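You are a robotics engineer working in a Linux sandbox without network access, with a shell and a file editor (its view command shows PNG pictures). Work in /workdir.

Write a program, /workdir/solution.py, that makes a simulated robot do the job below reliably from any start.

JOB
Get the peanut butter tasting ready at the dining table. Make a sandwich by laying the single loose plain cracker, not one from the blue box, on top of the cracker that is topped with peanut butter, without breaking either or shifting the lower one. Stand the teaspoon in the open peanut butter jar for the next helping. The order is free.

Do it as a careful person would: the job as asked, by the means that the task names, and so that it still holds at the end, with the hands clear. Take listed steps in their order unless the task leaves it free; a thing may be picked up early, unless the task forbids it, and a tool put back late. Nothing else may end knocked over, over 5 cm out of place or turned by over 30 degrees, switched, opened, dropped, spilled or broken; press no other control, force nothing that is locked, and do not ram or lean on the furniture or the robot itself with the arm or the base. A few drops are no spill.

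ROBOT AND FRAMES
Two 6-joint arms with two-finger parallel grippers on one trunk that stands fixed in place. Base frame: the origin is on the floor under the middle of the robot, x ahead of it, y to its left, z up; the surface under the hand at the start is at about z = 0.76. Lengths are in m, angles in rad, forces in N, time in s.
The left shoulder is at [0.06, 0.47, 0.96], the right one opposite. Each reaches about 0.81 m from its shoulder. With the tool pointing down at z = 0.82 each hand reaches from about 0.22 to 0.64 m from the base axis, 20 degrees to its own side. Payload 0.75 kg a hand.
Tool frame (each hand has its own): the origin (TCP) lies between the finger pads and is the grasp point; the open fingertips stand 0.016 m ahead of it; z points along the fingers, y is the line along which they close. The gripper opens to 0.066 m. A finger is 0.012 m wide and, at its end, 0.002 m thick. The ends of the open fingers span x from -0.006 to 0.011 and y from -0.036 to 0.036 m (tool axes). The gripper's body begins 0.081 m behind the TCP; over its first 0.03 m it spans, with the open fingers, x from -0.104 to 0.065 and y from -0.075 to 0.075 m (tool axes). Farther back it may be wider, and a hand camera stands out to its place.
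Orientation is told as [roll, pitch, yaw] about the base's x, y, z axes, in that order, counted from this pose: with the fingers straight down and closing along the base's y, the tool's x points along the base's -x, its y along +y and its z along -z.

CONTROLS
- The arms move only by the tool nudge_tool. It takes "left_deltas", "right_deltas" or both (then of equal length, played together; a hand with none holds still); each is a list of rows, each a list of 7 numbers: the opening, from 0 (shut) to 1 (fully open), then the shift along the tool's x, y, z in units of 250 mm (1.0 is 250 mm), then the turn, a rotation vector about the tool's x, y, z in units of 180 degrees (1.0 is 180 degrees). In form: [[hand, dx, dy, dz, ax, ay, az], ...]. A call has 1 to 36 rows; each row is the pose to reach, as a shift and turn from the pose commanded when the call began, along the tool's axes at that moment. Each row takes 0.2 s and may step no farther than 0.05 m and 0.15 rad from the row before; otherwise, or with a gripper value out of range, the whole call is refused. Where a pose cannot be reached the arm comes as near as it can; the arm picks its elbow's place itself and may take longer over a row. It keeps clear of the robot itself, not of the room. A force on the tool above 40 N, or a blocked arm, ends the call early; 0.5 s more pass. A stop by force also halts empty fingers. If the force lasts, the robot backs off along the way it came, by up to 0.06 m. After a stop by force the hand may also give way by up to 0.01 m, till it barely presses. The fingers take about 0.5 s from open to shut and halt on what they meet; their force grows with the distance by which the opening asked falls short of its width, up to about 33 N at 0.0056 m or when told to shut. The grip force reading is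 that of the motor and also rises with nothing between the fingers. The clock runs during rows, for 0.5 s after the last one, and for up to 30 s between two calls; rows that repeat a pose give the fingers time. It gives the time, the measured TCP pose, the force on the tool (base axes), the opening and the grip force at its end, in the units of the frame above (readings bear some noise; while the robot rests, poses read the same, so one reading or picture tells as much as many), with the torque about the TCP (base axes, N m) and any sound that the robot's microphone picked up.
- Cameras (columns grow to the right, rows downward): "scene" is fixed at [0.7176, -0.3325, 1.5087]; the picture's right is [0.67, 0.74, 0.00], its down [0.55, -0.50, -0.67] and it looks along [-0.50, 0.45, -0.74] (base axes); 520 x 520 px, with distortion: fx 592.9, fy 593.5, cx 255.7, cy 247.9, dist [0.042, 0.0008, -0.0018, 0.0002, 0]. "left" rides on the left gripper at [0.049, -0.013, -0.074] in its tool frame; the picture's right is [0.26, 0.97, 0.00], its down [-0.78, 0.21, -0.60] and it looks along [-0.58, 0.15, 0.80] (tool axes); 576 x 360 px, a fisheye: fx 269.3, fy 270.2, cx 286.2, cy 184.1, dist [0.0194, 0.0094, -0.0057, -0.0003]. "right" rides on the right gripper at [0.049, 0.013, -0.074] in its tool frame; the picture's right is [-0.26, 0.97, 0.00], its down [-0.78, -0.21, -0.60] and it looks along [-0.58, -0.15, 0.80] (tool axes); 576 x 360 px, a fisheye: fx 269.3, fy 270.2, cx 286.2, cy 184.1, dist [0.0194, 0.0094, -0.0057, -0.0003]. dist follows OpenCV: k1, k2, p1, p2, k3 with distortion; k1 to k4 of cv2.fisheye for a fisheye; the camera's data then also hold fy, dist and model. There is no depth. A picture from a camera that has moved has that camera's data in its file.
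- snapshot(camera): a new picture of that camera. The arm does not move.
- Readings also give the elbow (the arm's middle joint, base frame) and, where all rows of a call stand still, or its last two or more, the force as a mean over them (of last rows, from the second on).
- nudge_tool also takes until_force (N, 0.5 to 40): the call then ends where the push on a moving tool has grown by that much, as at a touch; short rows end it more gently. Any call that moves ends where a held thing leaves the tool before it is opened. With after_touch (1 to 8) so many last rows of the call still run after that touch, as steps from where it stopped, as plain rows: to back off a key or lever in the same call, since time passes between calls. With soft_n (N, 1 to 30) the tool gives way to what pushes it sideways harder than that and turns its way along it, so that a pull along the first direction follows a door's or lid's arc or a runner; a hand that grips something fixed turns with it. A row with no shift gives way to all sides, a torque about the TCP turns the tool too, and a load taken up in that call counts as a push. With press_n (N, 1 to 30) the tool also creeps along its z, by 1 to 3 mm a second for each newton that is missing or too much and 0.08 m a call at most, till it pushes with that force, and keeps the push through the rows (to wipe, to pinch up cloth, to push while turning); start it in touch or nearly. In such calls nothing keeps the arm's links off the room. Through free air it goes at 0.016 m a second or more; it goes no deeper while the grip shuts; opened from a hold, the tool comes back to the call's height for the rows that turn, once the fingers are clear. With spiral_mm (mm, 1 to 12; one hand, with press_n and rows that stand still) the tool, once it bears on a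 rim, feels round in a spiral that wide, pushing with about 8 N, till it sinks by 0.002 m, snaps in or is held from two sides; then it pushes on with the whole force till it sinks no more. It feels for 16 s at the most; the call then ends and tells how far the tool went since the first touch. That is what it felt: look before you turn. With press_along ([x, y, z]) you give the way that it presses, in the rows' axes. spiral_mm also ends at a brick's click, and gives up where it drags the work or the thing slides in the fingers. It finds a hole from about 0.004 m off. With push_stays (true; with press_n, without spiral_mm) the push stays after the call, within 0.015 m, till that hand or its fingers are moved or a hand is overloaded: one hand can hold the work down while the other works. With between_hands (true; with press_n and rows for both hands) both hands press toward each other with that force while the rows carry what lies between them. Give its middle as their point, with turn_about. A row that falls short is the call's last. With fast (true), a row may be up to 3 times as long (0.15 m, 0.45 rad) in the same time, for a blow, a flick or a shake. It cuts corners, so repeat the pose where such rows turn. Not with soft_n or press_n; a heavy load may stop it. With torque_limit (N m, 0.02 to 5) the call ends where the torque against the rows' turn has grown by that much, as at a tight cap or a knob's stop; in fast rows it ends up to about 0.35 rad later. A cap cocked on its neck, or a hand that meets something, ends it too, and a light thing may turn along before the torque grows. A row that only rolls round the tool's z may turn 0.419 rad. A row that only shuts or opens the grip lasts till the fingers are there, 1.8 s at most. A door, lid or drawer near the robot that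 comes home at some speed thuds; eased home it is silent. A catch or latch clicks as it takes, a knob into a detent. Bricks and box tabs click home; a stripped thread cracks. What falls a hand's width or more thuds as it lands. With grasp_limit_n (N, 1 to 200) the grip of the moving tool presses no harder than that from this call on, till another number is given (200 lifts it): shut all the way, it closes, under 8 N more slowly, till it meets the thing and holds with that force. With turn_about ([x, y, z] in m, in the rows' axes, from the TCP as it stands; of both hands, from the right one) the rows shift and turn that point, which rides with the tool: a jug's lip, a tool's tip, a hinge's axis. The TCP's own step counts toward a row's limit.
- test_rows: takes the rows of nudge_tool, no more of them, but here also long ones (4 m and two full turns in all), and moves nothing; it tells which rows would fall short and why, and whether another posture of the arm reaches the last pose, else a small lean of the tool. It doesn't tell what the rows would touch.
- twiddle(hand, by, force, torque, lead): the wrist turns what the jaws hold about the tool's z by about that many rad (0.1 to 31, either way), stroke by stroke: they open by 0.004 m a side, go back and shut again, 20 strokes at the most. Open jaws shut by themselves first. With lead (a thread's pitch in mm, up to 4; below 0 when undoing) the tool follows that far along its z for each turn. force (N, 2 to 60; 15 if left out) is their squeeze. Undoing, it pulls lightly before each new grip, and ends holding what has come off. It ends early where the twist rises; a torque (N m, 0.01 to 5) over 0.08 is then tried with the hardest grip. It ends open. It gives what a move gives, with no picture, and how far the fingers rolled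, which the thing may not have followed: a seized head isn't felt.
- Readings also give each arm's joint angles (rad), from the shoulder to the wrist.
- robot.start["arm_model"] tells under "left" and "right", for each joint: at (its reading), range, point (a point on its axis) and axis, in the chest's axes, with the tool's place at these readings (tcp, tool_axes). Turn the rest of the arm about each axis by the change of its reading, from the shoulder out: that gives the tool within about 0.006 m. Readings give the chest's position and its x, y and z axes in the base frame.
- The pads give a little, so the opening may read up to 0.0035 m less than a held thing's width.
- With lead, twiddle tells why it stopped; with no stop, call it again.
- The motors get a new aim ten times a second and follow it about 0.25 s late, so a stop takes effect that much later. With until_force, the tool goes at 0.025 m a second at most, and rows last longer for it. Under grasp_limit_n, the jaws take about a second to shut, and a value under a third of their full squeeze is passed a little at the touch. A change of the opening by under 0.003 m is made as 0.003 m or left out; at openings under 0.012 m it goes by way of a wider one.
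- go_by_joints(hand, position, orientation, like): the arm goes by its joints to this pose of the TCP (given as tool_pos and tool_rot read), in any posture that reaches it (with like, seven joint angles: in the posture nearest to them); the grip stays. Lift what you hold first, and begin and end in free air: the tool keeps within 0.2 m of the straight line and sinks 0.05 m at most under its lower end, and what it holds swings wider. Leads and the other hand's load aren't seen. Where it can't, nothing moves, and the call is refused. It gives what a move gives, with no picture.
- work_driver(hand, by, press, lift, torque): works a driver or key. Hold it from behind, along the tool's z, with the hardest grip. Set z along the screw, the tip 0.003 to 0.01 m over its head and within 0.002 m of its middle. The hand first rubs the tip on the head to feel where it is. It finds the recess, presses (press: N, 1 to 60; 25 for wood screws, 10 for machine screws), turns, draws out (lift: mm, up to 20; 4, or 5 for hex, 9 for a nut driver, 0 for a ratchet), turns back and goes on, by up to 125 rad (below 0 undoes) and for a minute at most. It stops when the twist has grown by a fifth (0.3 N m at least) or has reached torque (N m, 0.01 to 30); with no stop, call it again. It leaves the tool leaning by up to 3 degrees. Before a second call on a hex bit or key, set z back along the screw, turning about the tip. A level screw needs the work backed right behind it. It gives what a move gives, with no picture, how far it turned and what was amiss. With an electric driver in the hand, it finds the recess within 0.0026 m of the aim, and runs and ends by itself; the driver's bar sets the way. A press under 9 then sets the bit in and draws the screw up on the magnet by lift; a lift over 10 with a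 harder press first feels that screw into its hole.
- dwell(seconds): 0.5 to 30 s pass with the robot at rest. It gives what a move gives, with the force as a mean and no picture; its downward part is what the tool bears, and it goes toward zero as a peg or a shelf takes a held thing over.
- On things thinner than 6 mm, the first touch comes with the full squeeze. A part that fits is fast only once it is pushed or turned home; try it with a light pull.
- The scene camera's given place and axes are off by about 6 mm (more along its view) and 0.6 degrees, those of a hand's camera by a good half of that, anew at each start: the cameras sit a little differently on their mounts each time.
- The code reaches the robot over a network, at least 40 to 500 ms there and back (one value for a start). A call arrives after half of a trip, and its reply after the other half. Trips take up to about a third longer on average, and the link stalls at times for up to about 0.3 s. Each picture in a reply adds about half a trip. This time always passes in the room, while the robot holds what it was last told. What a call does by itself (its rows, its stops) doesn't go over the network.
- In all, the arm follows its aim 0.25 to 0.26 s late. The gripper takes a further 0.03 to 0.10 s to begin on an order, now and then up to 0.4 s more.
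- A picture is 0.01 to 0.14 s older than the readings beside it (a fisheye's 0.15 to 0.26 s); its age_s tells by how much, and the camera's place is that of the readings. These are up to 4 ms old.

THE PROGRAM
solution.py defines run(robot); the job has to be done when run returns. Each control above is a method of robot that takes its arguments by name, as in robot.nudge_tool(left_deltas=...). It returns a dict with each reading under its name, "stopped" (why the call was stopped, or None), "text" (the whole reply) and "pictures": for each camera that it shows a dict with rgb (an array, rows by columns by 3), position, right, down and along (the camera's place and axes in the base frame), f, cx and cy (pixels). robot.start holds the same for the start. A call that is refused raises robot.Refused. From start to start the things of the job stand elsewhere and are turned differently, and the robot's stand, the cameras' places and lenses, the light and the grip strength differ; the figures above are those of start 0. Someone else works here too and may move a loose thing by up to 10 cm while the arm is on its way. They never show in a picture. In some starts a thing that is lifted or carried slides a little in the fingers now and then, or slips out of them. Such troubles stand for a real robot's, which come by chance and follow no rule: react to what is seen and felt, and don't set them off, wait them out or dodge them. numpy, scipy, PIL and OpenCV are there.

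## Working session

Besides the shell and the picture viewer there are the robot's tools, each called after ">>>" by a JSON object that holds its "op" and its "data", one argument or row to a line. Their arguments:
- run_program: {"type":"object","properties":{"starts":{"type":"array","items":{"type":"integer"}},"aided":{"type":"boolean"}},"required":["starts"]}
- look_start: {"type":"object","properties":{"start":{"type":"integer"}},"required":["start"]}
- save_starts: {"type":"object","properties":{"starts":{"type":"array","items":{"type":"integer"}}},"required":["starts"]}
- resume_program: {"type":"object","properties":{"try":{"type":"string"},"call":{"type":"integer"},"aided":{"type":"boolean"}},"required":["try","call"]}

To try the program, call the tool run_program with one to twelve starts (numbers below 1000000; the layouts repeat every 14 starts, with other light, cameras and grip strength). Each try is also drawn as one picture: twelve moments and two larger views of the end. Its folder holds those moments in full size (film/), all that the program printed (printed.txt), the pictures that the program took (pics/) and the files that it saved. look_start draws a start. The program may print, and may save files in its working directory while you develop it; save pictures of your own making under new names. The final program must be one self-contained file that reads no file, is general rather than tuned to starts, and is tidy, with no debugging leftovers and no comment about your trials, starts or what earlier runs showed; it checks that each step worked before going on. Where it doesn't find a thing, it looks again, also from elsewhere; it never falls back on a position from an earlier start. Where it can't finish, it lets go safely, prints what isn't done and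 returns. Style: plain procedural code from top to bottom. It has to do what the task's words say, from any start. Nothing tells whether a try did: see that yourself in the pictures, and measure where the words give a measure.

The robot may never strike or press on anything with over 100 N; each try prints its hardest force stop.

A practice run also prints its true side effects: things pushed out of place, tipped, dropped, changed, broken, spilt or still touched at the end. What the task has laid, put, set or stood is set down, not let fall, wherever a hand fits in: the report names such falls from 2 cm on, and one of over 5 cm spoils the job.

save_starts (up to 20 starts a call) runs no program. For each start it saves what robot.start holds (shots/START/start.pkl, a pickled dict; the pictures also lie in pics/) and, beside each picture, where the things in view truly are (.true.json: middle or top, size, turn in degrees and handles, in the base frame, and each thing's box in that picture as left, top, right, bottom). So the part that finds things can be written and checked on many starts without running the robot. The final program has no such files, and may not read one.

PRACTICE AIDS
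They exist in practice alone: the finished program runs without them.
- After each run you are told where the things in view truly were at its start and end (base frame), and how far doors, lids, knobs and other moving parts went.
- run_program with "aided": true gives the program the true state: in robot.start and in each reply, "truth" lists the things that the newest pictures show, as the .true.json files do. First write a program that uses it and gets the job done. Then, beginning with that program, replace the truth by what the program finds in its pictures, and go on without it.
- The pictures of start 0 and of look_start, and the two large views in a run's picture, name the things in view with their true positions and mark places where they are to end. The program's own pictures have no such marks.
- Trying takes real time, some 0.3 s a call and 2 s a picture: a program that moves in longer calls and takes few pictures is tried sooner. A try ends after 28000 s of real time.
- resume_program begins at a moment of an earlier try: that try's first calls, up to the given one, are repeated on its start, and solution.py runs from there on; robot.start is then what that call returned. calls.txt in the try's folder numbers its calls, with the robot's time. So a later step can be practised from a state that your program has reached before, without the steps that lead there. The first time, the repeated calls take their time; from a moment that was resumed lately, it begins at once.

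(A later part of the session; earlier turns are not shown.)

View /tmp/a.png

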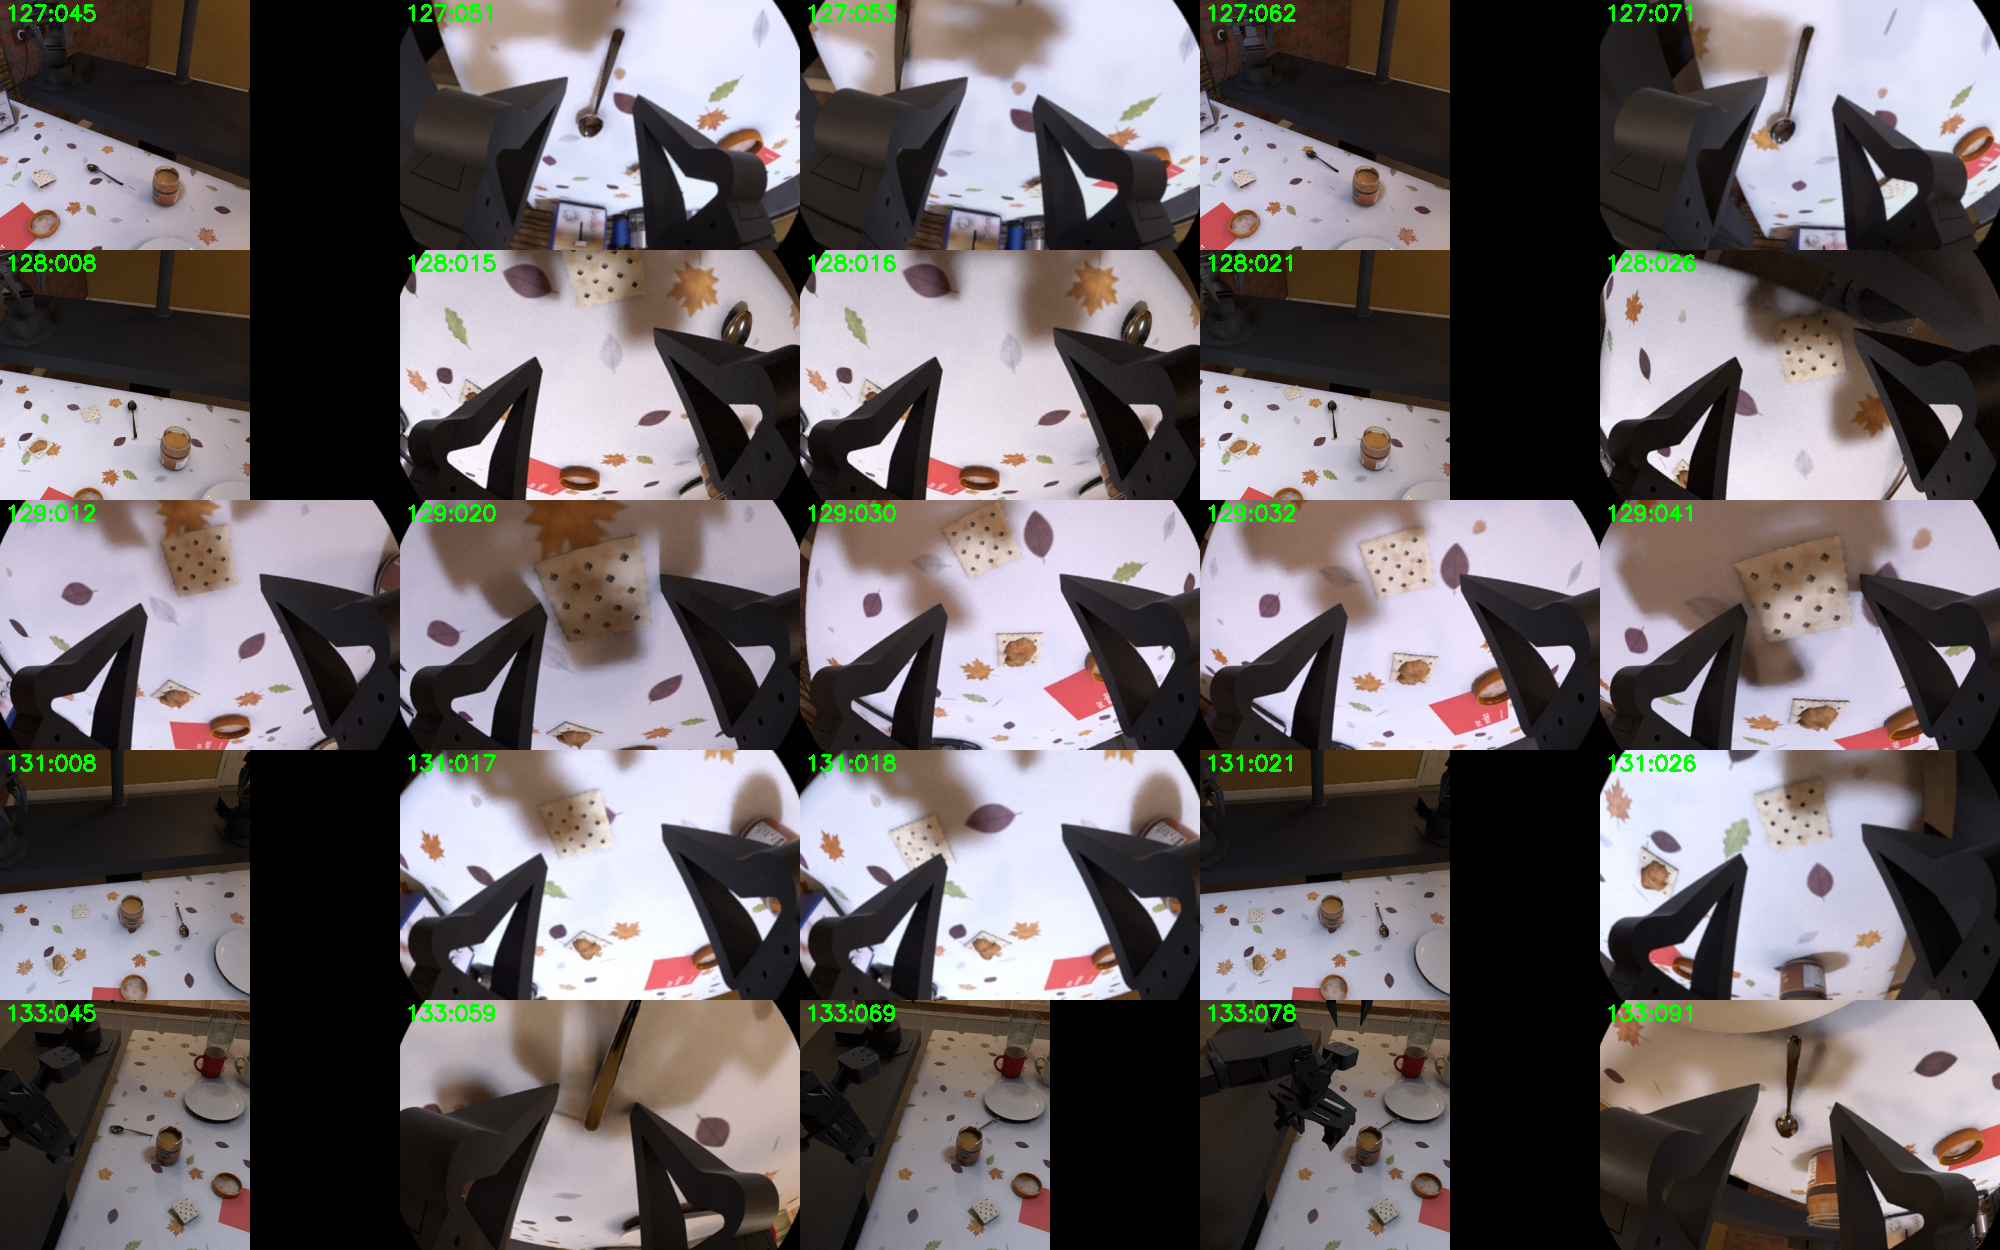

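```bash
cd /workdir; cmp solution.py runs/039_start135/solution.py && echo "same as run"; grep -nE "^import|^from" solution.py; grep -niE "dbg|pickle|open\(|truth|trial|earlier run|start [0-9]" solution.py; sed -n 1,22p solution.py
```

```text
same as run
1:from itertools import product
3:import cv2
4:import numpy as np
5:from scipy.optimize import least_squares, minimize
6:from scipy.spatial.distance import cdist
7:from scipy.spatial.transform import Rotation
225:        trials = [fit(rng.choice(len(points), 3, False, odds), x).x for _ in range(draws)]
226:        x = min(trials, key=lambda v: np.sum(np.minimum(misses(v) / limit, 1) ** 2) + 0.1 * np.sum((weight @ v) ** 2))
1043:        def misses(trial):
1044:            moved = over_cracker(cam, trial)
1046:            return np.r_[(places - HOLES).ravel(), 0.0005 * (trial - pose)[4:]]
from itertools import product

import cv2
import numpy as np
from scipy.optimize import least_squares, minimize
from scipy.spatial.distance import cdist
from scipy.spatial.transform import Rotation

TABLE = 0.76
UP = np.array([0.0, 0.0, 1.0])
HANDS = ("left", "right")
OTHER = dict(left="right", right="left")
JOINTS = [0, 1, 3, 4, 5, 6]              # the six moving joints among the seven readings
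FULL_OPEN = 0.066
TIP = np.array([0.0037, 0.0, 0.016])     # middle of the fingertips in the tool frame
WRIST = np.array([0.0, 0.0, -0.2])       # where the three wrist axes meet, in the tool frame

S = {}                                   # the robot, its last reply, the map, the arms, the things


# ---------------------------------------------------------------- geometry
```

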